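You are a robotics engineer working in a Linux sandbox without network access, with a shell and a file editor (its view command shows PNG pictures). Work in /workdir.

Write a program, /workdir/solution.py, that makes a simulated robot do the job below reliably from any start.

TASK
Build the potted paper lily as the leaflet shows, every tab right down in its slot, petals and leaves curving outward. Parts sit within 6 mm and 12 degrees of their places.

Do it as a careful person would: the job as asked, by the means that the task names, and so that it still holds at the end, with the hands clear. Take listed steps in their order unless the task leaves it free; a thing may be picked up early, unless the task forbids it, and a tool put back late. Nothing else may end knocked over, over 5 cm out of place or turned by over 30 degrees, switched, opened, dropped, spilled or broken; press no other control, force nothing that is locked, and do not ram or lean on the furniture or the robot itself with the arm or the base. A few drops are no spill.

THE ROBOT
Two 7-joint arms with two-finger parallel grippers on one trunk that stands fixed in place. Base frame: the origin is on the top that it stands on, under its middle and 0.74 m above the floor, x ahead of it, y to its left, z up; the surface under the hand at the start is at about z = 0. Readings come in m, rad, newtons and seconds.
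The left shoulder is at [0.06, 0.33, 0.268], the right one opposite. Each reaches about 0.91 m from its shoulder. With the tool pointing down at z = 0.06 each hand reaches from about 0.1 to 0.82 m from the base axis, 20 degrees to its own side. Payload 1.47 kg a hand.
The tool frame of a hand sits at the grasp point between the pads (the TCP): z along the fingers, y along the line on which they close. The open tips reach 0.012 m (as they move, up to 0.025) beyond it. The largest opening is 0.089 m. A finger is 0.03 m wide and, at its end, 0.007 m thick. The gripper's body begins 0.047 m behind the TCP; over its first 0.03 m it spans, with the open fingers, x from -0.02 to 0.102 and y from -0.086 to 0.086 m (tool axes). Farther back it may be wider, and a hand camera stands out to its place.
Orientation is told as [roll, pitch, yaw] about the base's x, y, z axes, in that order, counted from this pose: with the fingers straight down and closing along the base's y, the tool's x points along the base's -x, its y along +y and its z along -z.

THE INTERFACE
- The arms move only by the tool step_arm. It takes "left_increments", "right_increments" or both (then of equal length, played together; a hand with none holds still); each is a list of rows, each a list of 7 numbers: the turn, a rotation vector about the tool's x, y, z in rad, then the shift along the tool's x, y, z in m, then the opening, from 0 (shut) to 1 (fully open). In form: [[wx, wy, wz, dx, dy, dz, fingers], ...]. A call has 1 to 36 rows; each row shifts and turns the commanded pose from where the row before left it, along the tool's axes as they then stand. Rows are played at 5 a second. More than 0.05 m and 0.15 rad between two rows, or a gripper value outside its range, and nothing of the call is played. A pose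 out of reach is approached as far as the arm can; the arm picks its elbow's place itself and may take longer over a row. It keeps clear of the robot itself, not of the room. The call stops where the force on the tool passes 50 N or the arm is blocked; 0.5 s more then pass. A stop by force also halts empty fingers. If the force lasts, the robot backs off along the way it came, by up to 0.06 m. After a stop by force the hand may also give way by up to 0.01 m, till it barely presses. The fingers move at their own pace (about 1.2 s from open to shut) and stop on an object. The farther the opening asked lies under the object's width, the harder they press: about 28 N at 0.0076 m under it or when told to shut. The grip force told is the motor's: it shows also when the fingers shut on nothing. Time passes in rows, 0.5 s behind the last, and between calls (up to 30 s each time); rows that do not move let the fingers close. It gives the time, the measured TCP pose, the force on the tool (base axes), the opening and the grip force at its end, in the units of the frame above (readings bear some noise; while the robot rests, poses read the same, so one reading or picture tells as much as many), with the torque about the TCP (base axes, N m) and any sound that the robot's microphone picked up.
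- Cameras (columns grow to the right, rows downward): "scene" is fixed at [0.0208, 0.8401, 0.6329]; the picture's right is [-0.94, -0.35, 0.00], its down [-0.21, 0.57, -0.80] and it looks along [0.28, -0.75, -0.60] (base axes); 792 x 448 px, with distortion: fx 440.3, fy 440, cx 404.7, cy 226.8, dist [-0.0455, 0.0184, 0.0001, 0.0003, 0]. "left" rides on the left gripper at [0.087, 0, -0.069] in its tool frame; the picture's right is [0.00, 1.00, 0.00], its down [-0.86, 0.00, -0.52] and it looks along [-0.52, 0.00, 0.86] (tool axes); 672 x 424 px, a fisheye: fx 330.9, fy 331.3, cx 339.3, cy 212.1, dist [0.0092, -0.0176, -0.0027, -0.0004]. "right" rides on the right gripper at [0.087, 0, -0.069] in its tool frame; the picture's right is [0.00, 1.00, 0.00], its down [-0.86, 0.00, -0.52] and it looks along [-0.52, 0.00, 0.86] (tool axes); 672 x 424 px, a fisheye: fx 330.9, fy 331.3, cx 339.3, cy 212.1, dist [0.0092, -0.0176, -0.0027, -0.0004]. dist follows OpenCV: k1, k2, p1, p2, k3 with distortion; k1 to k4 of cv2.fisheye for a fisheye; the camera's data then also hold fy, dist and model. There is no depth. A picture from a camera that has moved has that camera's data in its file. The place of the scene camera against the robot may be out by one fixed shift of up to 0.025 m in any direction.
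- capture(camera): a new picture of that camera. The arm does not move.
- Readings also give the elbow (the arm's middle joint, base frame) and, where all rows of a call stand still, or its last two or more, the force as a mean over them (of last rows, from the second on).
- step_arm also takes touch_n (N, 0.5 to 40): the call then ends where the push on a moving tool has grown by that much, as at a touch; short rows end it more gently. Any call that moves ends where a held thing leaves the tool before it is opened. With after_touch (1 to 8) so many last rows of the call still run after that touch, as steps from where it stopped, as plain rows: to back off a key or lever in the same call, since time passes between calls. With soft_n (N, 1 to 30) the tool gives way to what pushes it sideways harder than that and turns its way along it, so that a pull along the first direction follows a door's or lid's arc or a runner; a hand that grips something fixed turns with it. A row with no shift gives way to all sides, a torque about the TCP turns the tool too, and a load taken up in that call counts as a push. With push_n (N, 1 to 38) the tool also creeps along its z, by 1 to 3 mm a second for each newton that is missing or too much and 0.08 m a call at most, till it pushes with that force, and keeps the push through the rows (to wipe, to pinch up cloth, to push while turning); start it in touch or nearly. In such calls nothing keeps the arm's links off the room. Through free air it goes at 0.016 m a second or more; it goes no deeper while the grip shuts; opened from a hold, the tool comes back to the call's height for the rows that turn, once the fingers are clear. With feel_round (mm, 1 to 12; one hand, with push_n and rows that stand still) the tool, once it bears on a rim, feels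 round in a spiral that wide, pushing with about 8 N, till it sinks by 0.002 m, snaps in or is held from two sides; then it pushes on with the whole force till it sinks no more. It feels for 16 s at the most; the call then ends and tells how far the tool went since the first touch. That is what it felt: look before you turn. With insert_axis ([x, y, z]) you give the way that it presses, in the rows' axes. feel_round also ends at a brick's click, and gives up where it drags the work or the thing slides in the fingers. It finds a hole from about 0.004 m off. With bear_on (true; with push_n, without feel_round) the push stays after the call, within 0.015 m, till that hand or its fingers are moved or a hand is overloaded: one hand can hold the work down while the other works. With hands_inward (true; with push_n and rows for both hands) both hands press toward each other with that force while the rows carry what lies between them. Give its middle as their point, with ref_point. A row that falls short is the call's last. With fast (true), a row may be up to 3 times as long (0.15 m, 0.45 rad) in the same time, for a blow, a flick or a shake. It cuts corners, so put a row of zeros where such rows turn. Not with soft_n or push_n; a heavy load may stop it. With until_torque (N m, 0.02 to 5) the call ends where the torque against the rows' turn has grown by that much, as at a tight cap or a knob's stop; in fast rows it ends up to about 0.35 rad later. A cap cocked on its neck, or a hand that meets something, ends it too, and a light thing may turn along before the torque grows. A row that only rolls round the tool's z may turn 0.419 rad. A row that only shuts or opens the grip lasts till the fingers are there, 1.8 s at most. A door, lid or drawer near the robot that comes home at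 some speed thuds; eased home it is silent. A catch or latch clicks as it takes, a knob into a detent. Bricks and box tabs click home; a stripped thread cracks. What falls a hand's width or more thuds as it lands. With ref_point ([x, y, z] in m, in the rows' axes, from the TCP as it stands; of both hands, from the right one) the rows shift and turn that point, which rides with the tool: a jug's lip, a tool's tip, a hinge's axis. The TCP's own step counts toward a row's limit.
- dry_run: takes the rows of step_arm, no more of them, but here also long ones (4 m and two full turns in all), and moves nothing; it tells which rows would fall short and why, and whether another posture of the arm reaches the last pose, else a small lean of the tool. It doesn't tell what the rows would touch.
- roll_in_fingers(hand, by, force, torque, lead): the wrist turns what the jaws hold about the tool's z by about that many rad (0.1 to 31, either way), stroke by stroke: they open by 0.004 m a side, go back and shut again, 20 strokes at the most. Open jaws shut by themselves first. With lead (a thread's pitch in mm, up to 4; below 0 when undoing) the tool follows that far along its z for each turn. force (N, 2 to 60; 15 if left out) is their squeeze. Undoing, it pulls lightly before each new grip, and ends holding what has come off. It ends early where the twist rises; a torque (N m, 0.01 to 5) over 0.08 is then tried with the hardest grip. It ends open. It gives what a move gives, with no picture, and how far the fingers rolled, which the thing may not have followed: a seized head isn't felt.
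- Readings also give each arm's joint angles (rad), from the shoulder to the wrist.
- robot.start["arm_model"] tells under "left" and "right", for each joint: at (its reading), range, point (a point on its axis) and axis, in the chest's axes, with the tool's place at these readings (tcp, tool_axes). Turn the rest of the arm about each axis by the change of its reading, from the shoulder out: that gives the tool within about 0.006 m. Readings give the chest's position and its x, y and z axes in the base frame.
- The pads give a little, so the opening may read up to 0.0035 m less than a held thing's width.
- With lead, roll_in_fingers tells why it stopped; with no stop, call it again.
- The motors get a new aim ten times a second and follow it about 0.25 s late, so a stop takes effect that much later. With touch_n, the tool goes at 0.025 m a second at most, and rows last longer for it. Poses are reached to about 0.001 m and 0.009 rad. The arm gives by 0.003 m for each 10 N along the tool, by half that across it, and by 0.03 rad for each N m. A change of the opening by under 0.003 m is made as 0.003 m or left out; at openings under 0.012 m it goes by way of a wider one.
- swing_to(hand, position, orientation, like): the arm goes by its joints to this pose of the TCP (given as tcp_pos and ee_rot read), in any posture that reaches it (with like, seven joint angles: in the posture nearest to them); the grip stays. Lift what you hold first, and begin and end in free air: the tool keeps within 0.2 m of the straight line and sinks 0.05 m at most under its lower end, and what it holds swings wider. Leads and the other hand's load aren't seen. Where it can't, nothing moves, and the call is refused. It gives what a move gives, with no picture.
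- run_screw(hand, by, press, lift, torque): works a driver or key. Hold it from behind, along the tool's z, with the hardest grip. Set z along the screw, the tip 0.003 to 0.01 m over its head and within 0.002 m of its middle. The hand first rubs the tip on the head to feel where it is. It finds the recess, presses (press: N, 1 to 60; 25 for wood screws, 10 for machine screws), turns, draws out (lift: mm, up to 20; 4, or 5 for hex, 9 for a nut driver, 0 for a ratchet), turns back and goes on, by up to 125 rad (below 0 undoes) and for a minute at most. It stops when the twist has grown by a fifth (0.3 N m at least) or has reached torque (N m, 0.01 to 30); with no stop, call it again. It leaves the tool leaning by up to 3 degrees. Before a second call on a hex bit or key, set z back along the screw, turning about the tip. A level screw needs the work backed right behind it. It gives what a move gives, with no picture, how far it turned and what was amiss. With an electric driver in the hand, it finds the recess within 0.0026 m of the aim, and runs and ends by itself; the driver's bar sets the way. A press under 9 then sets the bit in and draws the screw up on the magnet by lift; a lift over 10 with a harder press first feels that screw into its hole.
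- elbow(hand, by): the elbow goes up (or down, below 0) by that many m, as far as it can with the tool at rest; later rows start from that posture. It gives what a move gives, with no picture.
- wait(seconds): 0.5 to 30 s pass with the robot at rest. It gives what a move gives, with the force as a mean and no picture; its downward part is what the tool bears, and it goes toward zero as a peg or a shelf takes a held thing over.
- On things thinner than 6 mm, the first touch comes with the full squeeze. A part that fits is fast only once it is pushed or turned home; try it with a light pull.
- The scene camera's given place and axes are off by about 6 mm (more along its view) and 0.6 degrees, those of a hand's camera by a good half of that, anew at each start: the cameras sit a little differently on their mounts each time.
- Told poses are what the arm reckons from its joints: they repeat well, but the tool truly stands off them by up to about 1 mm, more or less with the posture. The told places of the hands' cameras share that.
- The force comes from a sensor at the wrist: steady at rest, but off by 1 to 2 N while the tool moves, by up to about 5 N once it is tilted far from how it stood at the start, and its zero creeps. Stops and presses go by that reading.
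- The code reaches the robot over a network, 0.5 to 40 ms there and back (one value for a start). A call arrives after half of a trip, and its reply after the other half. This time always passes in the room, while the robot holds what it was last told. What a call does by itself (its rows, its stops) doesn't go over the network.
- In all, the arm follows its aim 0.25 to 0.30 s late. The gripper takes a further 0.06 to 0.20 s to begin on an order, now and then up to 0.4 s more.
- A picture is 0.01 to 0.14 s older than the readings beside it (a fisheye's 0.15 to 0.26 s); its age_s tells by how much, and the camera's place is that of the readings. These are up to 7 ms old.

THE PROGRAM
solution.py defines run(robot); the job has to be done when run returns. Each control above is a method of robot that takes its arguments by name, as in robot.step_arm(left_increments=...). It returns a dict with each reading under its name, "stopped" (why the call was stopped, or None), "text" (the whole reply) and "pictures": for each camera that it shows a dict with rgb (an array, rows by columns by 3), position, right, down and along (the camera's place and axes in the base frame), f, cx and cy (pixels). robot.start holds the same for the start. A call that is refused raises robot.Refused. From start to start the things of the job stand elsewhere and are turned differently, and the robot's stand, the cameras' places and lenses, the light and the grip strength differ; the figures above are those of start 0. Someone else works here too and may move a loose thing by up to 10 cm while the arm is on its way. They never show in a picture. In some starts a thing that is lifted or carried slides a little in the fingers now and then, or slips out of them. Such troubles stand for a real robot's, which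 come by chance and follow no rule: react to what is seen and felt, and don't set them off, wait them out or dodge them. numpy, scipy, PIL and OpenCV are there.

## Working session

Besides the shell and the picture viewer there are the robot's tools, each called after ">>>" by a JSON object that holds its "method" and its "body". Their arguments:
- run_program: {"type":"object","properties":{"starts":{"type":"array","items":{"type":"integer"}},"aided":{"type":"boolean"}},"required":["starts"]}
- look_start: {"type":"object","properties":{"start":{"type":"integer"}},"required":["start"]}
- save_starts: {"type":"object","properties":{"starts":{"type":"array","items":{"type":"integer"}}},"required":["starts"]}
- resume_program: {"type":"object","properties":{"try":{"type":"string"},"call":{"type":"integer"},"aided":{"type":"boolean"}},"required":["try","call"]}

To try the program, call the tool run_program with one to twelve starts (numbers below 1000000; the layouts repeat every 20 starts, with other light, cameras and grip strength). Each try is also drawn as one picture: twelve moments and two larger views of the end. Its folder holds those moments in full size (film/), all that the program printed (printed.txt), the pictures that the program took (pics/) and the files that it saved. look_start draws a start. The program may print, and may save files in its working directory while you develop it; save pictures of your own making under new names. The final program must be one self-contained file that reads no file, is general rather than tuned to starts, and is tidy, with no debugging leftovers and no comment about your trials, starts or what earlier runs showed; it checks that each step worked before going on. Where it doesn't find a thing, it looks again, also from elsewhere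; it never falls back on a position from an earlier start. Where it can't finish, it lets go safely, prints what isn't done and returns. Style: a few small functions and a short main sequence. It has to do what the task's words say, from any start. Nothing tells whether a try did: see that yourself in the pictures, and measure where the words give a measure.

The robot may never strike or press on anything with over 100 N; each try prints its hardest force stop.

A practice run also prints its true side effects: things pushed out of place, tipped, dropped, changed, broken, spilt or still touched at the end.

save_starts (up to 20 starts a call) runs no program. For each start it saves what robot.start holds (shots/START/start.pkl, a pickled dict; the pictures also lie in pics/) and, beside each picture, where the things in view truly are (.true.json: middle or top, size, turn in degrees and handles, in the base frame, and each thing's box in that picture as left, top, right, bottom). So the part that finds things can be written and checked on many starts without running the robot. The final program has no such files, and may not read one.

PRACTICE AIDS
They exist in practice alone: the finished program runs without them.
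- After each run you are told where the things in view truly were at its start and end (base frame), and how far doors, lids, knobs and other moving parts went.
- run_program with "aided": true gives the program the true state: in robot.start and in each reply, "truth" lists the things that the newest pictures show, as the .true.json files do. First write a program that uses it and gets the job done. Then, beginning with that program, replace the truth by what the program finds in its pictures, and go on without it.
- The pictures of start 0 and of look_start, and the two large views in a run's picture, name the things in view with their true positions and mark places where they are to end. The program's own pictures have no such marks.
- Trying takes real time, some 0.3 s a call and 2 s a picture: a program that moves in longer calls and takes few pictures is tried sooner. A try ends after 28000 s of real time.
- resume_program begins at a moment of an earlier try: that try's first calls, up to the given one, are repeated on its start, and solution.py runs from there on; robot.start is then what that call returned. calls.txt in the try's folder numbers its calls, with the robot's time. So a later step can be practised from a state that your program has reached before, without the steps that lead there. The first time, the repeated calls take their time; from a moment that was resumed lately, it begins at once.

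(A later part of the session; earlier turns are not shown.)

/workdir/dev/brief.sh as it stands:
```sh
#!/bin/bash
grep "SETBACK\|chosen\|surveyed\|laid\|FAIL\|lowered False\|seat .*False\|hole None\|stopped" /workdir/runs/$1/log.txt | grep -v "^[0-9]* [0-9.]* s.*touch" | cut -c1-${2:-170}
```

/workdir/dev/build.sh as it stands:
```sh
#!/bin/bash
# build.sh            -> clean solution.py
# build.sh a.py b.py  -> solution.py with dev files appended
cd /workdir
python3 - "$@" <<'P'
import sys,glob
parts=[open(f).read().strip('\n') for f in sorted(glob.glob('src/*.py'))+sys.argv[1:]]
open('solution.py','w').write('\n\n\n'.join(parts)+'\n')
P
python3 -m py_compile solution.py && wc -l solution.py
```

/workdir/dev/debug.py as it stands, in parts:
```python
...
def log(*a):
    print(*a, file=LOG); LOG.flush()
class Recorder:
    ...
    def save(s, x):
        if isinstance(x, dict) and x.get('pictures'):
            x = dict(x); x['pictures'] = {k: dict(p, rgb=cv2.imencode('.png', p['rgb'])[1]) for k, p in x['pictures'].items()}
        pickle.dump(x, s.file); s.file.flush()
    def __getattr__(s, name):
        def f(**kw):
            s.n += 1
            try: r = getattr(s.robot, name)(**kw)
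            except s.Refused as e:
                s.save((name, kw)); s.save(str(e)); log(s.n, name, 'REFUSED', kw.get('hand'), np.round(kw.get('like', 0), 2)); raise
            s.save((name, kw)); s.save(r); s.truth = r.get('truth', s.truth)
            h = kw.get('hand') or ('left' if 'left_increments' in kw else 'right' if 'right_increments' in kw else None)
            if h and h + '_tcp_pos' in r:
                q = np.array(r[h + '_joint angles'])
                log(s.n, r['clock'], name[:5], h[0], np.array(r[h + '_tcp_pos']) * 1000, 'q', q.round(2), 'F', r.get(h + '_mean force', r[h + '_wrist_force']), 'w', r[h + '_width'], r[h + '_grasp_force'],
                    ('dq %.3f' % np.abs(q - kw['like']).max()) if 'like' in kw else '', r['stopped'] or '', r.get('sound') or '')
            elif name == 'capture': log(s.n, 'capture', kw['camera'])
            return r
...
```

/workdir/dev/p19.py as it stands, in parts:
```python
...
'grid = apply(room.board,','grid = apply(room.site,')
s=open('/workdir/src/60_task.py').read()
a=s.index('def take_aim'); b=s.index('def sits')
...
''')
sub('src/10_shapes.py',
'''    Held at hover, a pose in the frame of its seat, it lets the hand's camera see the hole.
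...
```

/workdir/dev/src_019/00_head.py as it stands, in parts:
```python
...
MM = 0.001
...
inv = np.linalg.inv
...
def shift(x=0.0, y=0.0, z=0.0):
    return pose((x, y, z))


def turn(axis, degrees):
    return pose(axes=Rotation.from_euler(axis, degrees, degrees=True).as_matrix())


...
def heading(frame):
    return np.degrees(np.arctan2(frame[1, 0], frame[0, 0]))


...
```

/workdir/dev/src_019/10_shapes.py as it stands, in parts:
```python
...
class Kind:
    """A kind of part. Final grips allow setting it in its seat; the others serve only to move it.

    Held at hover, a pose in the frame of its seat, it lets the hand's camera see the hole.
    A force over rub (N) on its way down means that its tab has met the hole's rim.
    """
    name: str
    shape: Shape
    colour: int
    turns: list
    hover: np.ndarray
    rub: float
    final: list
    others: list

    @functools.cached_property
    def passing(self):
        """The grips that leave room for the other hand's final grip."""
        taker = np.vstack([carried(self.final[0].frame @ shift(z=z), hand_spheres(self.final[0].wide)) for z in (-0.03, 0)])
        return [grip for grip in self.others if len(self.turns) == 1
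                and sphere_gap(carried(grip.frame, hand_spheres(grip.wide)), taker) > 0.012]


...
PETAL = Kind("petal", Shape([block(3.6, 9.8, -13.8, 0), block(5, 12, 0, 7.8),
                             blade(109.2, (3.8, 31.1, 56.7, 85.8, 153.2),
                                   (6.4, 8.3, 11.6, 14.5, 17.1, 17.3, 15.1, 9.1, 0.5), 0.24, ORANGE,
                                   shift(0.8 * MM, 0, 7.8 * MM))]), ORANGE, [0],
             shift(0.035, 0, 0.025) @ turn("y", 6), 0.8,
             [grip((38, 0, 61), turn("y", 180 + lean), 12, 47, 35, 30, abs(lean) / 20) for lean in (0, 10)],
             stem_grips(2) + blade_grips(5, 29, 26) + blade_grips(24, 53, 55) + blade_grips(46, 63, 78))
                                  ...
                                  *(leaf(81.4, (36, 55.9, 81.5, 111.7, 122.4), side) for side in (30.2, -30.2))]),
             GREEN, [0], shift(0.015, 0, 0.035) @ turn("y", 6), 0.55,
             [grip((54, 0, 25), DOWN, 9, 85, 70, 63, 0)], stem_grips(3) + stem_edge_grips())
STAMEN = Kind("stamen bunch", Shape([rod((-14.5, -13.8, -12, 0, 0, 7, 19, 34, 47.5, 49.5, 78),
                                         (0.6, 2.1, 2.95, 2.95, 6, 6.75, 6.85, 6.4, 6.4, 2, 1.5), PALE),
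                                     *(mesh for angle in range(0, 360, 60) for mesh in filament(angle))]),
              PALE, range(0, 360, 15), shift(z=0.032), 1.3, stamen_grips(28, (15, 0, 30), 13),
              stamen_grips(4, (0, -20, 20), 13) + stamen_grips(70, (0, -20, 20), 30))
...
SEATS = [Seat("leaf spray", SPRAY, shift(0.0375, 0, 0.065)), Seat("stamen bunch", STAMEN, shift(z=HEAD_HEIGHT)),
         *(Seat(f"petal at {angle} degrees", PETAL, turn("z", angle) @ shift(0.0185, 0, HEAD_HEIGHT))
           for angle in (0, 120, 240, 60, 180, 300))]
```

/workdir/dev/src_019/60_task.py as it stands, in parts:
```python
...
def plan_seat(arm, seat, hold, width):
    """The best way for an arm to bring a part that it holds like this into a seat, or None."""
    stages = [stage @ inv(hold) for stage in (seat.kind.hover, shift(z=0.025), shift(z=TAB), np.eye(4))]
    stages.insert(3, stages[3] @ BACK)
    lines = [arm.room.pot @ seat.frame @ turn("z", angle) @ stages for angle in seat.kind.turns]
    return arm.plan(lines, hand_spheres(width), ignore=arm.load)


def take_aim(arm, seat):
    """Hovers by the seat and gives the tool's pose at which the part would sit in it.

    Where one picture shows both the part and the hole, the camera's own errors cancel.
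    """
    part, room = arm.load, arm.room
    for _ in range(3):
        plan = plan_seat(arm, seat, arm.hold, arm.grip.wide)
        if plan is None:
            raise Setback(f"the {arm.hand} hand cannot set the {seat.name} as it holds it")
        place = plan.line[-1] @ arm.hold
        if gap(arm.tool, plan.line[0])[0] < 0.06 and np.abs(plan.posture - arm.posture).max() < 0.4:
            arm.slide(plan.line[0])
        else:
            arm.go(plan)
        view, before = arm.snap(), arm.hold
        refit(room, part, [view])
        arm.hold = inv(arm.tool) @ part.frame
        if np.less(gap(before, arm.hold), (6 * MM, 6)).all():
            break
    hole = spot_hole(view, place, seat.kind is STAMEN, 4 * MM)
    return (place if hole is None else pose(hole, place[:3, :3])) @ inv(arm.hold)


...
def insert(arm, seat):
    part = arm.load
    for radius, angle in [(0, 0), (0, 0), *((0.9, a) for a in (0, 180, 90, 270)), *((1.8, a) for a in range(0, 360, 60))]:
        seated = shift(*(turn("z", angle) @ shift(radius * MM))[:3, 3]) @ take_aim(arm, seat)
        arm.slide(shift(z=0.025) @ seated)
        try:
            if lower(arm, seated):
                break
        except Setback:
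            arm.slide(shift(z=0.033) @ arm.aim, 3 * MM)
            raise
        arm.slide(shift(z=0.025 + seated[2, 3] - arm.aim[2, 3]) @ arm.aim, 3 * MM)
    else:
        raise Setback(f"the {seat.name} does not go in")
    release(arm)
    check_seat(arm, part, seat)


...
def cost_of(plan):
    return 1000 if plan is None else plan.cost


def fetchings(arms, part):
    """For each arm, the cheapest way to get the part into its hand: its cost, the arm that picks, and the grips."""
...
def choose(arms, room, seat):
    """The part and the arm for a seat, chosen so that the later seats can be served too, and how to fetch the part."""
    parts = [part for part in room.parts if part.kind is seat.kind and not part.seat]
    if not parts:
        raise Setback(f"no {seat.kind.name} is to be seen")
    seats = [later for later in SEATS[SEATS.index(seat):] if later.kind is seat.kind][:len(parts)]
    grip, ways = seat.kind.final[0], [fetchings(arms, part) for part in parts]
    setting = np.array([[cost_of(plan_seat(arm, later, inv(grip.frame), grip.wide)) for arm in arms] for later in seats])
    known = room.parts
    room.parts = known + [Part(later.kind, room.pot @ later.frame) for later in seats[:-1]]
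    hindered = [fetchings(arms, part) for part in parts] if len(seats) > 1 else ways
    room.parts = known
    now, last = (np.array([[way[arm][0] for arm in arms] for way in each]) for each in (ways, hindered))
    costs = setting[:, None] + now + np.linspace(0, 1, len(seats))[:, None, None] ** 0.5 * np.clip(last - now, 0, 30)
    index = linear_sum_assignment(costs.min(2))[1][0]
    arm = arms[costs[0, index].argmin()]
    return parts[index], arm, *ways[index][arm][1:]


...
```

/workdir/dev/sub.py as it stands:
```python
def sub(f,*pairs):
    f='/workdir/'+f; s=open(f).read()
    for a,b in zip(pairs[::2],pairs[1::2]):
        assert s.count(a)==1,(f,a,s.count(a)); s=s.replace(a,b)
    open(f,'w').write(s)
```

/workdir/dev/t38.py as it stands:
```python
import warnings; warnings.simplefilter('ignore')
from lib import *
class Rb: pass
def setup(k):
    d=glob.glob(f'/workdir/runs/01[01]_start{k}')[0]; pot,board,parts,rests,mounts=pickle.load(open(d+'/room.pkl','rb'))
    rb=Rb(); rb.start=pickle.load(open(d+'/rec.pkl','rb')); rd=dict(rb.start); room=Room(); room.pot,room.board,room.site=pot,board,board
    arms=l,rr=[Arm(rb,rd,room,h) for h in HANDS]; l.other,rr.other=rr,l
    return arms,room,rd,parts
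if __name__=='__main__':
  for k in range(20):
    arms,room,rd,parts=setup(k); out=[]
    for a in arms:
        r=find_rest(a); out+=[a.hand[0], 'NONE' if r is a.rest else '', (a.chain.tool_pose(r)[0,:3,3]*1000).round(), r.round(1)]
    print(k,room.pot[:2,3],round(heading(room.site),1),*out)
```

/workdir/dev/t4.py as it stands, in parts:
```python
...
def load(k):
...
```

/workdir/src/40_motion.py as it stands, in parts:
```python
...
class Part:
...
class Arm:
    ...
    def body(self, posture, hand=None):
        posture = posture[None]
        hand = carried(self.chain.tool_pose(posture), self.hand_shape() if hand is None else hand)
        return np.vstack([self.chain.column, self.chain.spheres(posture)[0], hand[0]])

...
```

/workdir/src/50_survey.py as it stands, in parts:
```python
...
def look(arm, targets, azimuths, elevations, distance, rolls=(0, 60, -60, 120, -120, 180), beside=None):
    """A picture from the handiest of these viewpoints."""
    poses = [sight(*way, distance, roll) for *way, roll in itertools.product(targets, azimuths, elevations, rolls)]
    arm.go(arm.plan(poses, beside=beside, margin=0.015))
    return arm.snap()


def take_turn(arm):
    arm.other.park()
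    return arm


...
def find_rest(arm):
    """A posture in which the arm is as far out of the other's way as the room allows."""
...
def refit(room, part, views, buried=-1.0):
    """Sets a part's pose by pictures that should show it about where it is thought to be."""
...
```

```bash
cd /workdir/dev; export OMP_NUM_THREADS=1; cat > t52.py <<'E'
from t38 import *
for k in map(int,sys.argv[1:]):
    arms,room,rd,parts=setup(k)
    for a in arms: a.rest=find_rest(a); rd[a.hand+'_joint angles']=a.rest
    room.floor=0; out=[]
    for seat in SEATS:
        s=''
        for a in arms:
            for g in seat.kind.final[:1+(seat.kind is PETAL)]:
                c=[cost_of(plan_seat(a,seat,inv(g.frame),g.wide)) for _ in range(1 if seat.kind is STAMEN else 3)]
                s+=' '+('-' if min(c)>900 else '%.0f'%min(c)+'?'*(max(c)>900))
            s+=' /' if a is arms[0] else ' |'
        out.append(s); room.parts.append(Part(seat.kind,room.pot@seat.frame,seat))
    print(k,room.pot[:2,3],*out)
E
time python3 t52.py 3 12 0 9 5 7 2 1 18; cat /tmp/all1.txt
```

```text
== start 3|   swings 100 travel 34.5 time 124|Traceback (most recent call last):
  File "/workdir/dev/t52.py", line 11, in <module>
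    s+=' '+('-' if min(c)>900 else '%.0f'%min(c)+'?'*(max(c)>900))
                                                 ~~~^^~~~~~~~~~~~
TypeError: can't multiply sequence by non-int of type 'numpy.bool'

real	0m2.216s
user	0m1.989s
sys	0m0.111s
```

```bash
cd /workdir/dev; export OMP_NUM_THREADS=1; sed -i "s/'?'\*(max(c)>900)/'?'*int(max(c)>900)/" t52.py; time python3 t52.py 3 12 0 9 5 7 2 1 18; cat /tmp/all1.txt
```

```text
3 [0.314 0.175]  0 / 0 |  2 / 1 |  0 0 / 0 0 |  0 0 / 1 - |  6 5 / 8 - |  5 7 / 1 1 |  2 4 / - - |  1 1 / 1 1 |
12 [0.315 0.175]  0 / 0 |  2 / 1 |  0 0 / 0 0 |  0 0 / 1 - |  6 5 / 7 - |  3 7 / 1 1 |  1 4 / - - |  1 1 / 1 1 |
0 [0.315 0.075]  1 / 0 |  1 / 1 |  1 2 / 0 0 |  0 0 / 1 1 |  1 2 / 1 1? |  3? - / 1 1 |  1 1 / 2 3 |  1 2 / 1 1 |
9 [0.264 0.075]  2 / 0 |  1 / 1 |  1 2 / 0 0 |  0 0 / 1 1 |  1 2 / 1 6? |  - 3? / 1 1 |  1 3 / - - |  1 2 / 1 1 |
5 [0.315 0.025]  2 / 0 |  1 / 1 |  1 2 / 0 0 |  0 0 / 1 1 |  1 1 / 1 1 |  - - / 1 1 |  1 1 / 2 2 |  1 2 / 1 1 |
7 [ 0.315 -0.025]  2 / 1 |  1 / 1 |  2 2 / 0 0 |  0 0 / - - |  1 1 / 1 1 |  2 2 / 1 1 |  1 1 / 2 2 |  1 2 / 1 2 |
2 [ 0.265 -0.075]  2 / 1 |  1 / 1 |  2? - / 1 5 |  0 0 / - 2? |  1 1 / 1 1 |  1 1 / 1 1 |  1 1 / 2 3 |  2 - / 2 3 |
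1 [ 0.315 -0.125]  2 / 1 |  1 / 1 |  2 - / 1 1 |  0 0 / - - |  1 1 / 0 0 |  1 - / 1 1 |  1 1 / 1 1 |  2 8 / 4 6 |
18 [ 0.315 -0.225]  - / 1 |  1 / 2 |  - - / 4 4 |  0 0 / 1 2 |  2 3 / 1 1 |  - - / 1 1 |  1 1 / 1 1 |  8 - / 6 6 |
== start 3|   swings 100 travel 34.5 time 124|
real	1m25.729s
user	1m23.890s
sys	0m0.294s
```

```bash
cd /workdir/dev; export OMP_NUM_THREADS=1; python3 - <<'E'
from sub import sub
sub('src/60_task.py','''def take_aim(arm, seat):
    """Hovers''','''def side_view(arm):
    """The other hand's picture of the held part from the side, in a list that is empty if there is no room for it."""
    views, sides = [], np.add.outer(heading(arm.tool @ turn("z", 90)) + np.array([0, 180]), (-40, -20, 0, 20, 40))
    with contextlib.suppress(Setback):
        views.append(look(arm.other, [arm.load.middle], sides.ravel(), (25, 40), 0.2, beside=arm.body(arm.posture)))
    take_turn(arm)
    return views


def take_aim(arm, seat, both_cameras):
    """Hovers''',
'''        refit(room, part, [view])
''','''        refit(room, part, [view] + (side_view(arm) if both_cameras else []))
''',
'''    part = arm.load
    for radius, angle in [(0, 0), (0, 0), *((0.9, a) for a in (0, 180, 90, 270)), *((1.8, a) for a in range(0, 360, 60))]:
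        seated = shift(*(turn("z", angle) @ shift(radius * MM))[:3, 3]) @ take_aim(arm, seat)
''','''    """Sets the held part in its seat, aiming ever farther round the hole. The stamen hides its own tab from above."""
    part = arm.load
    aims = [(0, 0)] * 3 + [(1, angle) for angle in (0, 180, 90, 270)] + [(2, angle) for angle in range(0, 360, 60)]
    for count, (steps, angle) in enumerate(aims):
        offset = (turn("z", angle) @ shift(steps * part.kind.step))[:3, 3]
        seated = shift(*offset) @ take_aim(arm, seat, count > 1 or part.kind is STAMEN)
''',
'''    grip, ways = seat.kind.final[0], [fetchings(arms, part) for part in parts]
    setting = np.array([[cost_of(plan_seat(arm, later, inv(grip.frame), grip.wide)) for arm in arms] for later in seats])
''','''    setting = np.mean([[[cost_of(plan_seat(arm, later, inv(grip.frame), grip.wide)) for arm in arms] for later in seats]
                       for grip in seat.kind.final[:2]], 0)
    ways = [fetchings(arms, part) for part in parts]
''')
sub('src/10_shapes.py','''    A force over rub (N) on its way down means that its tab has met the hole's rim.
''','''    A force over rub (N) on its way down means that its tab has met the hole's rim; then it is tried a step aside.
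''','''    rub: float
''','''    rub: float
    step: float
''','turn("y", 6), 0.8,\n','turn("y", 6), 0.8, 0.9 * MM,\n','turn("y", 6), 0.55,\n','turn("y", 6), 0.55, 0.9 * MM,\n',
'shift(z=0.032), 1.3, stamen_grips','shift(z=0.032), 1.3, 2.2 * MM, stamen_grips')
E
cat /tmp/all1.txt
```

```text
== start 3|   swings 100 travel 34.5 time 124|
== start 12|Trying again: the right hand cannot get at the petal|Trying again: the petal has to be laid where it can be taken better|   laid [ 0.39 -0.09  0.03] [-0.04 -0.99  0.16]|   swings 110 travel 38.1 time 102|
```

```bash
sleep 420; cat /tmp/all1.txt; ps aux | grep fake.py | head -3
```

```text
== start 3|   swings 100 travel 34.5 time 124|
== start 12|Trying again: the right hand cannot get at the petal|Trying again: the petal has to be laid where it can be taken better|   laid [ 0.39 -0.09  0.03] [-0.04 -0.99  0.16]|   swings 110 travel 38.1 time 102|
== start 2|Trying again: the stamen bunch has to be laid where it can be taken better|   laid [ 0.44 -0.19  0.02] [0.12 0.99 0.07]|   swings 98 travel 33.5 time 106|
== start 16|Trying again: the stamen bunch has to be laid where it can be taken better|   laid [0.14 0.14 0.04] [-0.86  0.32  0.39]|   swings 114 travel 40.8 time 42|
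== start 18|   swings 102 travel 37.1 time 66|
== start 7|Trying again: the petal has to be laid where it can be taken better|   laid [0.15 0.09 0.04] [0.3  0.93 0.19]|   swings 109 travel 40.2 time 78|
== start 10|   swings 90 travel 30.3 time 46|
== start 0|   swings 112 travel 37.3 time 57|
agent     7708  0.0  0.0   7696  3260 ?        S    04:15   0:00 timeout 500 python3 fake.py 1
agent     7716  0.0  0.0   4320  2648 ?        S    04:16   0:00 grep fake.py
```

```bash
cd /workdir/dev; python3 - <<'E'
from sub import sub
sub('dev/debug.py',"""            s.save((name, kw)); s.save(r); s.truth""","""            for line in r.get('text', '').split('\\n'):
                if 'leant' in line or 'other arm' in line: log('!! SETBACK CONTACT', line); print('CONTACT', s.n, line[:120])
            s.save((name, kw)); s.save(r); s.truth""")
E
./build.sh dev/debug.py
```

```text
1626 solution.py
```

>>> {"method": "run_program", "body": {"starts": [203,272,47,250,56,78,102,129], "aided": true}}

```text
start 203: the program ran to its end; ended at 1166 s after 719 calls; force stops 0; side effects: none; picture: runs/020_start203/film.png
truly, at the start (base frame, m): leaf spray middle [0.41, -0.016, 0.035], turned -90.0 degrees; stamen bunch middle [0.458, 0.181, 0.019], turned 100.0 degrees; lily petal middle [0.196, 0.257, 0.011], turned 86.0 degrees; lily petal middle [0.3, 0.405, 0.048], turned 0.0 degrees; lily petal middle [0.221, 0.56, 0.007], turned -70.0 degrees; lily petal middle [0.151, 0.007, 0.008], turned -41.0 degrees; lily petal middle [0.3, -0.055, 0.048], turned 0.0 degrees; lily petal middle [0.111, -0.169, 0.008], turned -12.0 degrees; lily pot middle [0.315, 0.175, 0.065], turned -90.0 degrees; lily project board middle [0.36, 0.175, 0.012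], turned -90.0 degrees; lily leaflet middle [0.636, 0.161, 0.133], turned -87.0 degrees
truly, at the end (base frame, m): leaf spray middle [0.315, 0.097, 0.076], turned -90.0 degrees; stamen bunch middle [0.315, 0.175, 0.157], turned 135.0 degrees; lily petal middle [0.366, 0.146, 0.145], turned -30.0 degrees; lily petal middle [0.264, 0.146, 0.145], turned -150.0 degrees; lily petal middle [0.315, 0.117, 0.145], turned -90.0 degrees; lily petal middle [0.264, 0.205, 0.145], turned 150.0 degrees; lily petal middle [0.315, 0.231, 0.147], turned 90.0 degrees; lily petal middle [0.366, 0.204, 0.145], turned 30.0 degrees
Trying again: the left arm stopped (left hand): the held thing left the tool; the commanded pose is now the measured one
Trying again: the left hand cannot get at the petal
Trying again: the petal has to be laid where it can be taken better
The lily is built.
real 2745 calls 719

start 272: the program ran to its end; ended at 952 s after 593 calls; force stops 0; side effects: none; picture: runs/020_start272/film.png
truly, at the start (base frame, m): leaf spray middle [0.41, -0.016, 0.035], turned -90.0 degrees; stamen bunch middle [0.371, 0.312, 0.019], turned -36.0 degrees; lily petal middle [0.192, 0.239, 0.014], turned -71.0 degrees; lily petal middle [0.3, 0.405, 0.048], turned 0.0 degrees; lily petal middle [0.109, 0.456, 0.008], turned -78.0 degrees; lily petal middle [0.3, 0.015, 0.048], turned 0.0 degrees; lily petal middle [0.148, -0.017, 0.008], turned -52.0 degrees; lily petal middle [0.3, -0.125, 0.048], turned 0.0 degrees; lily leaflet middle [0.634, 0.192, 0.133], turned -88.0 degrees; lily pot middle [0.315, 0.175, 0.065], turned -90.0 degrees; lily project board middle [0.36, 0.175, 0.012], turned -90.0 degrees
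truly, at the end (base frame, m): leaf spray middle [0.315, 0.097, 0.076], turned -90.0 degrees; stamen bunch middle [0.315, 0.175, 0.157], turned 135.0 degrees; lily petal middle [0.315, 0.116, 0.145], turned -90.0 degrees; lily petal middle [0.264, 0.204, 0.145], turned 150.0 degrees; lily petal middle [0.264, 0.146, 0.145], turned -150.0 degrees; lily petal middle [0.315, 0.231, 0.147], turned 90.0 degrees; lily petal middle [0.364, 0.147, 0.147], turned -30.0 degrees; lily petal middle [0.366, 0.204, 0.145], turned 30.0 degrees
Trying again: the petal has to be laid where it can be taken better
The lily is built.
real 2043 calls 593

start 47: the program ran to its end; ended at 855 s after 549 calls; force stops 0; side effects: none; picture: runs/020_start47/film.png
truly, at the start (base frame, m): leaf spray middle [0.41, -0.216, 0.035], turned -90.0 degrees; stamen bunch middle [0.493, 0.069, 0.016], turned 10.0 degrees; lily petal middle [0.134, 0.152, 0.008], turned -79.0 degrees; lily petal middle [0.3, 0.205, 0.048], turned 0.0 degrees; lily petal middle [0.3, 0.275, 0.048], turned 0.0 degrees; lily petal middle [0.3, -0.185, 0.048], turned 0.0 degrees; lily petal middle [0.3, -0.255, 0.048], turned 0.0 degrees; lily petal middle [0.186, -0.359, 0.013], turned 4.0 degrees; lily pot middle [0.315, -0.025, 0.065], turned -90.0 degrees; lily project board middle [0.36, -0.025, 0.012], turned -90.0 degrees; lily leaflet middle [0.635, -0.025, 0.133], turned -90.0 degrees
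truly, at the end (base frame, m): leaf spray middle [0.315, -0.103, 0.076], turned -90.0 degrees; stamen bunch middle [0.315, -0.024, 0.157], turned 135.0 degrees; lily petal middle [0.264, 0.005, 0.145], turned 150.0 degrees; lily petal middle [0.264, -0.054, 0.145], turned -150.0 degrees; lily petal middle [0.366, -0.054, 0.145], turned -30.0 degrees; lily petal middle [0.315, -0.083, 0.145], turned -90.0 degrees; lily petal middle [0.364, 0.003, 0.147], turned 30.0 degrees; lily petal middle [0.315, 0.034, 0.145], turned 90.0 degrees
Trying again: the petal has to be laid where it can be taken better
The lily is built.
real 1836 calls 549

start 250: the program ran to its end; ended at 953 s after 604 calls; force stops 0; side effects: none; picture: runs/020_start250/film.png
truly, at the start (base frame, m): leaf spray middle [0.41, -0.166, 0.035], turned -90.0 degrees; stamen bunch middle [0.494, -0.088, 0.019], turned -109.0 degrees; lily petal middle [0.3, 0.185, 0.048], turned 0.0 degrees; lily petal middle [0.3, 0.255, 0.048], turned 0.0 degrees; lily petal middle [0.239, 0.423, 0.014], turned -70.0 degrees; lily petal middle [0.3, -0.135, 0.048], turned 0.0 degrees; lily petal middle [0.3, -0.205, 0.048], turned 0.0 degrees; lily petal middle [0.3, -0.275, 0.048], turned 0.0 degrees; lily leaflet middle [0.644, 0.011, 0.133], turned -89.0 degrees; lily pot middle [0.315, 0.025, 0.065], turned -90.0 degrees; lily project board middle [0.36, 0.025, 0.012], turned -90.0 degrees
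truly, at the end (base frame, m): leaf spray middle [0.315, -0.053, 0.076], turned -90.0 degrees; stamen bunch middle [0.315, 0.025, 0.157], turned -120.0 degrees; lily petal middle [0.315, -0.034, 0.145], turned -90.0 degrees; lily petal middle [0.364, -0.003, 0.147], turned -30.0 degrees; lily petal middle [0.264, 0.055, 0.145], turned 150.0 degrees; lily petal middle [0.264, -0.004, 0.145], turned -150.0 degrees; lily petal middle [0.366, 0.054, 0.145], turned 30.0 degrees; lily petal middle [0.315, 0.084, 0.145], turned 90.0 degrees
Trying again: the right hand missed the petal
Trying again: the petal has to be laid where it can be taken better
The lily is built.
real 2118 calls 604

start 56: the program ran to its end; ended at 1056 s after 650 calls; force stops 0; side effects: none; picture: runs/020_start56/film.png
truly, at the start (base frame, m): leaf spray middle [0.41, -0.216, 0.035], turned -90.0 degrees; stamen bunch middle [0.414, -0.141, 0.019], turned -112.0 degrees; lily petal middle [0.3, 0.135, 0.048], turned 0.0 degrees; lily petal middle [0.3, 0.205, 0.048], turned 0.0 degrees; lily petal middle [0.3, 0.275, 0.048], turned 0.0 degrees; lily petal middle [0.3, -0.185, 0.048], turned 0.0 degrees; lily petal middle [0.109, -0.157, 0.008], turned -46.0 degrees; lily petal middle [0.249, -0.423, 0.014], turned -21.0 degrees; lily pot middle [0.315, -0.025, 0.065], turned -90.0 degrees; lily project board middle [0.36, -0.025, 0.012], turned -90.0 degrees; lily leaflet middle [0.631, -0.008, 0.133], turned -91.0 degrees
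truly, at the end (base frame, m): leaf spray middle [0.315, -0.103, 0.076], turned -90.0 degrees; stamen bunch middle [0.315, -0.025, 0.157], turned -135.0 degrees; lily petal middle [0.316, -0.083, 0.145], turned -90.0 degrees; lily petal middle [0.366, 0.004, 0.145], turned 30.0 degrees; lily petal middle [0.315, 0.034, 0.145], turned 90.0 degrees; lily petal middle [0.265, 0.005, 0.145], turned 150.0 degrees; lily petal middle [0.267, -0.053, 0.147], turned -150.0 degrees; lily petal middle [0.366, -0.054, 0.145], turned -30.0 degrees
Trying again: the stamen bunch has to be laid where it can be taken better
Trying again: the petal has to be laid where it can be taken better
The lily is built.
real 2368 calls 650

start 78: the program ran to its end; ended at 1021 s after 637 calls; force stops 0; side effects: none; picture: runs/020_start78/film.png
truly, at the start (base frame, m): leaf spray middle [0.41, -0.416, 0.035], turned -90.0 degrees; stamen bunch middle [0.427, -0.153, 0.019], turned 112.0 degrees; lily petal middle [0.157, -0.082, 0.008], turned -101.0 degrees; lily petal middle [0.3, 0.005, 0.048], turned 0.0 degrees; lily petal middle [0.216, 0.212, 0.008], turned -80.0 degrees; lily petal middle [0.3, -0.385, 0.048], turned 0.0 degrees; lily petal middle [0.3, -0.455, 0.048], turned 0.0 degrees; lily petal middle [0.148, -0.489, 0.008], turned -28.0 degrees; lily pot middle [0.315, -0.225, 0.065], turned -90.0 degrees; lily project board middle [0.36, -0.225, 0.012], turned -90.0 degrees; lily leaflet middle [0.636, -0.315, 0.133], turned -92.0 degrees
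truly, at the end (base frame, m): leaf spray middle [0.316, -0.303, 0.076], turned -90.0 degrees; stamen bunch middle [0.315, -0.224, 0.157], turned -134.0 degrees; lily petal middle [0.364, -0.252, 0.147], turned -30.0 degrees; lily petal middle [0.264, -0.196, 0.145], turned 150.0 degrees; lily petal middle [0.366, -0.195, 0.145], turned 30.0 degrees; lily petal middle [0.316, -0.283, 0.145], turned -90.0 degrees; lily petal middle [0.264, -0.254, 0.145], turned -150.0 degrees; lily petal middle [0.315, -0.166, 0.145], turned 90.0 degrees
Trying again: the right hand missed the petal
The lily is built.
real 2297 calls 637

start 102: the program ran to its end; ended at 1040 s after 631 calls; force stops 0; side effects: none; picture: runs/020_start102/film.png
truly, at the start (base frame, m): leaf spray middle [0.36, -0.266, 0.035], turned -90.0 degrees; stamen bunch middle [0.321, 0.12, 0.019], turned 95.0 degrees; lily petal middle [0.25, 0.085, 0.048], turned 0.0 degrees; lily petal middle [0.235, 0.321, 0.01], turned 83.0 degrees; lily petal middle [0.25, -0.235, 0.048], turned 0.0 degrees; lily petal middle [0.25, -0.305, 0.048], turned 0.0 degrees; lily petal middle [0.25, -0.375, 0.048], turned 0.0 degrees; lily leaflet middle [0.594, -0.045, 0.133], turned -91.0 degrees; lily pot middle [0.265, -0.075, 0.065], turned -90.0 degrees; lily project board middle [0.31, -0.075, 0.012], turned -90.0 degrees
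truly, at the end (base frame, m): leaf spray middle [0.265, -0.153, 0.076], turned -90.0 degrees; stamen bunch middle [0.265, -0.075, 0.157], turned -134.0 degrees; lily petal middle [0.316, -0.046, 0.145], turned 30.0 degrees; lily petal middle [0.214, -0.104, 0.145], turned -150.0 degrees; lily petal middle [0.265, -0.016, 0.145], turned 90.0 degrees; lily petal middle [0.265, -0.133, 0.145], turned -90.0 degrees; lily petal middle [0.316, -0.104, 0.145], turned -30.0 degrees; lily petal middle [0.214, -0.045, 0.145], turned 150.0 degrees
Trying again: the stamen bunch has to be laid where it can be taken better
Trying again: the petal has to be laid where it can be taken better
Trying again: the right arm finds no free way
Trying again: the right arm finds no free way
Trying again: the right arm finds no free way
Trying again: the right arm finds no free way
Trying again: the right arm finds no free way
Trying again: the right arm finds no free way
Trying again: the right arm finds no free way
Trying again: the right arm finds no free way
Trying again: the right arm finds no free way
Trying again: the right arm finds no free way
Trying again: the right arm finds no free way
Trying again: the right arm finds no free way
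Trying again: the right arm finds no free way
Trying again: the right arm finds no free way
Trying again: the right arm finds no free way
Trying again: the right arm finds no free way
Trying again: the right arm finds no free way
Trying again: the right arm finds no free way
The lily is built.
real 2557 calls 631

start 129: the program ran to its end; ended at 731 s after 486 calls; force stops 0; side effects: none; picture: runs/020_start129/film.png
truly, at the start (base frame, m): leaf spray middle [0.36, -0.116, 0.035], turned -90.0 degrees; stamen bunch middle [0.326, 0.295, 0.019], turned -170.0 degrees; lily petal middle [0.25, 0.235, 0.048], turned 0.0 degrees; lily petal middle [0.25, 0.305, 0.048], turned 0.0 degrees; lily petal middle [0.25, 0.375, 0.048], turned 0.0 degrees; lily petal middle [0.25, -0.085, 0.048], turned 0.0 degrees; lily petal middle [0.25, -0.155, 0.048], turned 0.0 degrees; lily petal middle [0.298, -0.327, 0.006], turned -116.0 degrees; lily pot middle [0.265, 0.075, 0.065], turned -90.0 degrees; lily project board middle [0.31, 0.075, 0.012], turned -90.0 degrees; lily leaflet middle [0.59, 0.123, 0.133], turned -89.0 degrees
truly, at the end (base frame, m): leaf spray middle [0.265, -0.003, 0.076], turned -90.0 degrees; stamen bunch middle [0.265, 0.075, 0.157], turned 136.0 degrees; lily petal middle [0.316, 0.105, 0.145], turned 30.0 degrees; lily petal middle [0.214, 0.046, 0.145], turned -150.0 degrees; lily petal middle [0.265, 0.134, 0.145], turned 90.0 degrees; lily petal middle [0.265, 0.016, 0.145], turned -90.0 degrees; lily petal middle [0.316, 0.046, 0.145], turned -30.0 degrees; lily petal middle [0.214, 0.104, 0.145], turned 150.0 degrees
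The lily is built.
real 1600 calls 486
```

```bash
cd /workdir; cp -r src dev/src_020; dev/brief.sh 020_start102 150 | uniq -c | head -30; grep -n -m1 -B14 "no free way" runs/020_start102/log.txt | cut -c1-170; tail -n +9 /tmp/all1.txt
```

```text
      1 surveyed 8 st[320 131  17] le[ 359 -252   50] pe[ 240 -235   65] pe[240  87  64] pe[250 311  17] pe[ 240 -305   65] pe[ 240 -375   65] pe[-10 165  12]
      1 chosen leaf spray [ 0.359 -0.252  0.05 ] set right pick right final
      1 chosen stamen bunch [0.32  0.131 0.017] set left pick right others
      1 !! SETBACK the stamen bunch has to be laid where it can be taken better
      1    laid stamen bunch [0.435 0.006 0.029]
      1 surveyed 8 pe[ 240 -235   65] pe[240  87  64] pe[250 311  17] pe[ 240 -305   65] pe[ 240 -375   65] pe[-10 165  12] st[435   7  23]
      1 chosen stamen bunch [0.435 0.007 0.023] set left pick left final
      1 chosen petal at 0 degrees [ 0.24  -0.235  0.065] set right pick right final
      1 chosen petal at 120 degrees [0.24  0.087 0.064] set left pick left final
      1 chosen petal at 240 degrees [ 0.24  -0.375  0.065] set right pick right final
      1 chosen petal at 60 degrees [ 0.24  -0.305  0.065] set right pick right final
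      1 chosen petal at 180 degrees [0.25  0.311 0.017] set right pick left passing
      1 chosen petal at 300 degrees [-0.01   0.165  0.012] set right pick right others
      1 !! SETBACK the petal has to be laid where it can be taken better
     18 !! SETBACK the right arm finds no free way
      1    laid petal [ 0.429 -0.021  0.03 ]
      1 surveyed 8 pe[425 -24  22]
      1 chosen petal at 300 degrees [ 0.425 -0.024  0.022] set right pick left passing
509-497 793.1 step_ r [ 13.1 148.7  87. ] q [ 1.12  0.23  0.44  2.29  0.58  0.6  -0.8 ] F [-0.83, 0.46, -0.87] w 0.0255 0.0   
510-498 802.1 swing r [121.3  93.  106. ] q [ 0.9   0.08  0.59  2.34 -0.26  0.78 -2.35] F [-0.4, 0.2, -0.2] w 0.0255 0.0 dq 0.105  
511-499 803.7 swing r [  4.8 163.3 124.3] q [ 0.86  0.2   0.82  2.23 -0.22  0.63 -2.43] F [-0.7, 0.4, -0.5] w 0.0255 0.1 dq 0.026  
512-500 805.5 swing r [-18.5 174.   89.2] q [ 0.95  0.34  0.78  2.21 -0.45  0.56 -2.49] F [-0.4, 0.3, -0.2] w 0.0255 0.0 dq 0.012  
513-502 capture right
514-   refit 42 close_in petal [0.86] [0.78] [0.77] truth [-2.8  1.2 -0.3 -0.3] moved [-0.7  0.7  0.3] [-1.7  0.7  1.3] 
515-503 808.4 step_ r [-17.8 178.2  74.7] q [ 0.98  0.4   0.75  2.17 -0.48  0.57 -2.5 ] F [-0.5, 0.5, -0.1] w 0.0255 0.2   
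516-504 809.4 step_ r [-18.5 180.8  59.9] q [ 1.01  0.44  0.71  2.17 -0.53  0.55 -2.46] F [-0.6, 0.2, -0.2] w 0.0255 0.0   
517-505 812.3 step_ r [-19.4 184.5  30.2] q [ 1.07  0.52  0.64  2.15 -0.61  0.5  -2.4 ] F [-0.6, 0.3, -0.3] w 0.0255 0.1   
518-506 813.6 step_ r [-19.4 184.5  30.1] q [ 1.07  0.52  0.64  2.15 -0.61  0.5  -2.4 ] F [-0.58, 0.28, -0.15] w 0.006 23.4   
519-   grasped right petal at [ 5. -5. 27.] w 0.006
520-507 816.0 step_ r [-19.  184.9  48.7] q [ 1.03  0.48  0.69  2.15 -0.57  0.54 -2.44] F [-0.4, 0.2, -0.4] w 0.006 23.4   
521-508 816.9 step_ r [-18.7 184.2  60.5] q [ 1.    0.45  0.72  2.15 -0.54  0.56 -2.46] F [-0.6, 0.2, -0.3] w 0.006 23.5   
522-!! SETBACK the petal has to be laid where it can be taken better
523:!! SETBACK the right arm finds no free way
== start 1|   swings 77 travel 27.3 time 90|
== start 4|Trying again: the right hand cannot get at the petal|Trying again: the petal has to be laid where it can be taken better|   laid [0.44 0.02 0.03] [ 0.22  0.96 -0.16]|Trying again: the petal has to be laid where it can be taken better|   laid [0.45 0.04 0.03] [-0.13  0.99  0.09]|   swings 123 travel 42.4 time 252|
== start 5|   swings 91 travel 32.8 time 157|
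== start 6|Trying again: the left hand cannot get at the petal|   laid [ 0.41 -0.18  0.03] [ 0.5   0.65 -0.57]|   swings 114 travel 39.8 time 82|
== start 8|Trying again: the right hand cannot get at the petal|   swings 83 travel 29.5 time 41|
== start 9|   swings 80 travel 26.5 time 47|
== start 11|   swings 99 travel 34.9 time 69|
== start 13|Trying again: the petal has to be laid where it can be taken better|   laid [ 0.18 -0.05  0.04] [0.6  0.79 0.15]|   swings 119 travel 39.1 time 101|
== start 14|Trying again: the petal has to be laid where it can be taken better|   laid [0.13 0.12 0.03] [0.03 0.98 0.17]|   swings 113 travel 40.9 time 55|
== start 15|Trying again: the petal has to be laid where it can be taken better|   laid [0.43 0.02 0.05] [0.61 0.74 0.28]|   swings 108 travel 37.0 time 73|
== start 17|   swings 93 travel 34.8 time 35|
== start 19|Trying again: the left hand cannot get at the petal|Trying again: the petal has to be laid where it can be taken better|   laid [0.45 0.04 0.03] [-0.1  -0.99 -0.11]|   swings 106 travel 37.1 time 62|
```

```bash
cd /workdir; for s in 250 78; do grep -m1 -B12 "missed" runs/020_start$s/log.txt | cut -c1-190; echo; done; grep -h "take_aim stamen" runs/020*/log.txt | cut -c1-150; grep -c "lowered False" runs/020*/log.txt
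```

```text
268 427.5 swing r [ 344.  -195.5  101.2] q [-0.15  0.42 -0.04  2.3   0.85  1.61 -1.29] F [-1.1, 1.0, 0.6] w 0.0264 0.0 dq 0.011  
270 capture right
271 430.6 step_ r [ 354.9 -211.9   75.3] q [-0.18  0.53 -0.05  2.23  0.83  1.6  -1.32] F [-0.9, 0.9, 0.9] w 0.0264 0.1   
273 capture right
274 432.8 step_ r [ 344.5 -194.9  101.5] q [-0.16  0.42 -0.03  2.3   0.85  1.61 -1.28] F [-0.9, 0.9, 0.4] w 0.0264 0.1   
   refit 23 close_in petal [0.95 0.88] truth [-1.6  2.2 -0.1  0. ] moved [-1.7  1.3  0.7] [-0.3  0.3  0.6] 
275 434.0 step_ r [ 339.1 -184.3   99.8] q [-0.14  0.42 -0.02  2.32  0.86  1.59 -1.28] F [-1.0, 1.0, 0.4] w 0.0264 0.1   
276 435.0 step_ r [ 332.6 -171.8   96.2] q [-0.12  0.41 -0.    2.35  0.89  1.56 -1.28] F [-0.8, 0.8, 0.6] w 0.0264 0.0   
277 438.1 step_ r [ 318.3 -146.6   88.8] q [-0.09  0.4   0.03  2.4   0.95  1.5  -1.3 ] F [-1.0, 0.7, 0.6] w 0.0264 0.0   
278 439.5 step_ r [ 315.9 -144.5   89.8] q [-0.09  0.41  0.04  2.4   0.96  1.52 -1.3 ] F [-2.2, 2.4, 1.72] w 0.0096 28.5   
279 441.1 step_ r [ 316.  -144.7   89.9] q [-0.09  0.41  0.04  2.41  0.96  1.51 -1.3 ] F [-1.11, 1.28, 0.6] w 0.026 0.0   
280 442.8 step_ r [ 334.4 -176.4   97.2] q [-0.13  0.41 -0.    2.34  0.88  1.57 -1.28] F [-0.9, 0.8, 0.5] w 0.026 0.0   
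!! SETBACK the right hand missed the petal

364 capture right
365 597.7 step_ r [365.5 -96.8 254.8] q [-0.1  -0.39  0.35  2.43  0.87  1.25  2.76] F [0.2, 0.0, -1.0] w 0.0472 0.1   
367 capture right
368 600.0 step_ r [ 369.3 -111.8  226. ] q [-0.11 -0.35  0.34  2.48  0.87  1.2   2.68] F [0.0, -0.1, -0.6] w 0.0472 0.0   
   refit 32 close_in petal [0.91 0.94] truth [-0.3 -0.7  0.5  0.3] moved [ 1.6  2.4 -1.6] [ 2.9 -2.2 -0.1] 
369 601.2 step_ r [ 365.7 -109.2  215.7] q [-0.1  -0.36  0.32  2.54  0.95  1.16  2.61] F [0.0, -0.2, -1.0] w 0.0472 0.1   
370 602.2 step_ r [363.7 -99.3 204.3] q [-0.08 -0.34  0.35  2.55  0.98  1.12  2.6 ] F [0.1, 0.0, -0.8] w 0.0472 0.1   
371 604.6 step_ r [362.6 -88.  193.4] q [-0.06 -0.31  0.38  2.56  1.    1.06  2.6 ] F [0.3, 0.7, 1.1] w 0.0467 0.1  stopped in row 10 (right hand): the force on the tool changed by as much a
!! SETBACK the right arm stopped in row 10 (right hand): the force on the tool changed by as much as was asked; the commanded pose now lies on the row's line, as far along as the tool got
372 605.4 step_ r [362.6 -89.8 194.2] q [-0.07 -0.32  0.38  2.56  1.    1.07  2.6 ] F [0.8, 0.7, 1.5] w 0.0467 0.0   
373 606.1 step_ r [362.5 -90.  194.2] q [-0.07 -0.32  0.38  2.56  1.    1.07  2.6 ] F [0.88, 0.66, 1.46] w 0.0467 0.0   
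374 607.9 step_ r [ 366.8 -112.6  219.9] q [-0.1  -0.37  0.31  2.54  0.94  1.17  2.61] F [0.1, 0.0, -1.0] w 0.0472 0.0   
!! SETBACK the right hand missed the petal

   refit 9 take_aim stamen bunch [0.75 0.72] [0.75 0.74] [0.76 0.7 ] truth [-0.6  0.2  1.   0.6] moved [ 0.9 -0.3  0.4] [-0.1 -0.4 -1.3] 
   refit 7 take_aim stamen bunch [0.52 0.79] [0.5 0.8] [0.56 0.78] truth [-1.2 -0.2 -0.2  0.3] moved [ 0.4  0.6 -0.9] [-0.4  0.2 -2.1] 
   refit 7 take_aim stamen bunch [0.61 0.69] [0.6  0.71] [0.6  0.67] truth [-0.6 -1.   1.2  0.4] moved [-1.2 -0.8  1.5] [-0.4  0.1  6.9] 
   refit 9 take_aim stamen bunch [0.69 0.72] [0.67 0.7 ] [0.68 0.75] truth [-0.9 -1.3  1.6  0.2] moved [-0.5  1.5 -0.2] [1.2 0.5 0.8] 
   refit 7 take_aim stamen bunch [0.42 0.74] [0.44 0.67] [0.35 0.67] truth [0.1 0.9 0.1 0.8] moved [-3.3  1.2  0.8] [2.4 3.  8.6] 
   refit 9 take_aim stamen bunch [0.48 0.7 ] [0.39 0.65] [0.43 0.7 ] truth [0.3 0.9 1.2 0.4] moved [-0.1 -0.3  0.5] [-0.6 -0.1  0. ] 
   refit 7 take_aim stamen bunch [0.68 0.65] [0.69 0.63] [0.68 0.66] truth [ 0.6 -0.4  0.4  0.7] moved [ 0.7 -0.4  0.2] [-0.5 -0.2 -0. ] 
   refit 7 take_aim stamen bunch [0.57 0.68] [0.59 0.69] [0.57 0.67] truth [ 0.6 -0.6 -0.5  0.4] moved [-0.3  0.3  0.2] [-0.2  0.4  1.6] 
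   refit 11 take_aim stamen bunch [0.55 0.57] [0.55 0.57] [0.55 0.59] truth [0.3 0.4 1.6 0.3] moved [0.2 0.6 1.3] [ 0.4 -0.2  1.2] 
   refit 7 take_aim stamen bunch [0.62 0.72] [0.62 0.72] [0.62 0.73] truth [ 0.1 -0.9  0.7 -0. ] moved [1.  2.  1.4] [ 0.9  0.4 -0.5] 
runs/020_start102/log.txt:0
runs/020_start129/log.txt:0
runs/020_start203/log.txt:0
runs/020_start250/log.txt:0
runs/020_start272/log.txt:0
runs/020_start47/log.txt:0
runs/020_start56/log.txt:0
runs/020_start78/log.txt:0
```

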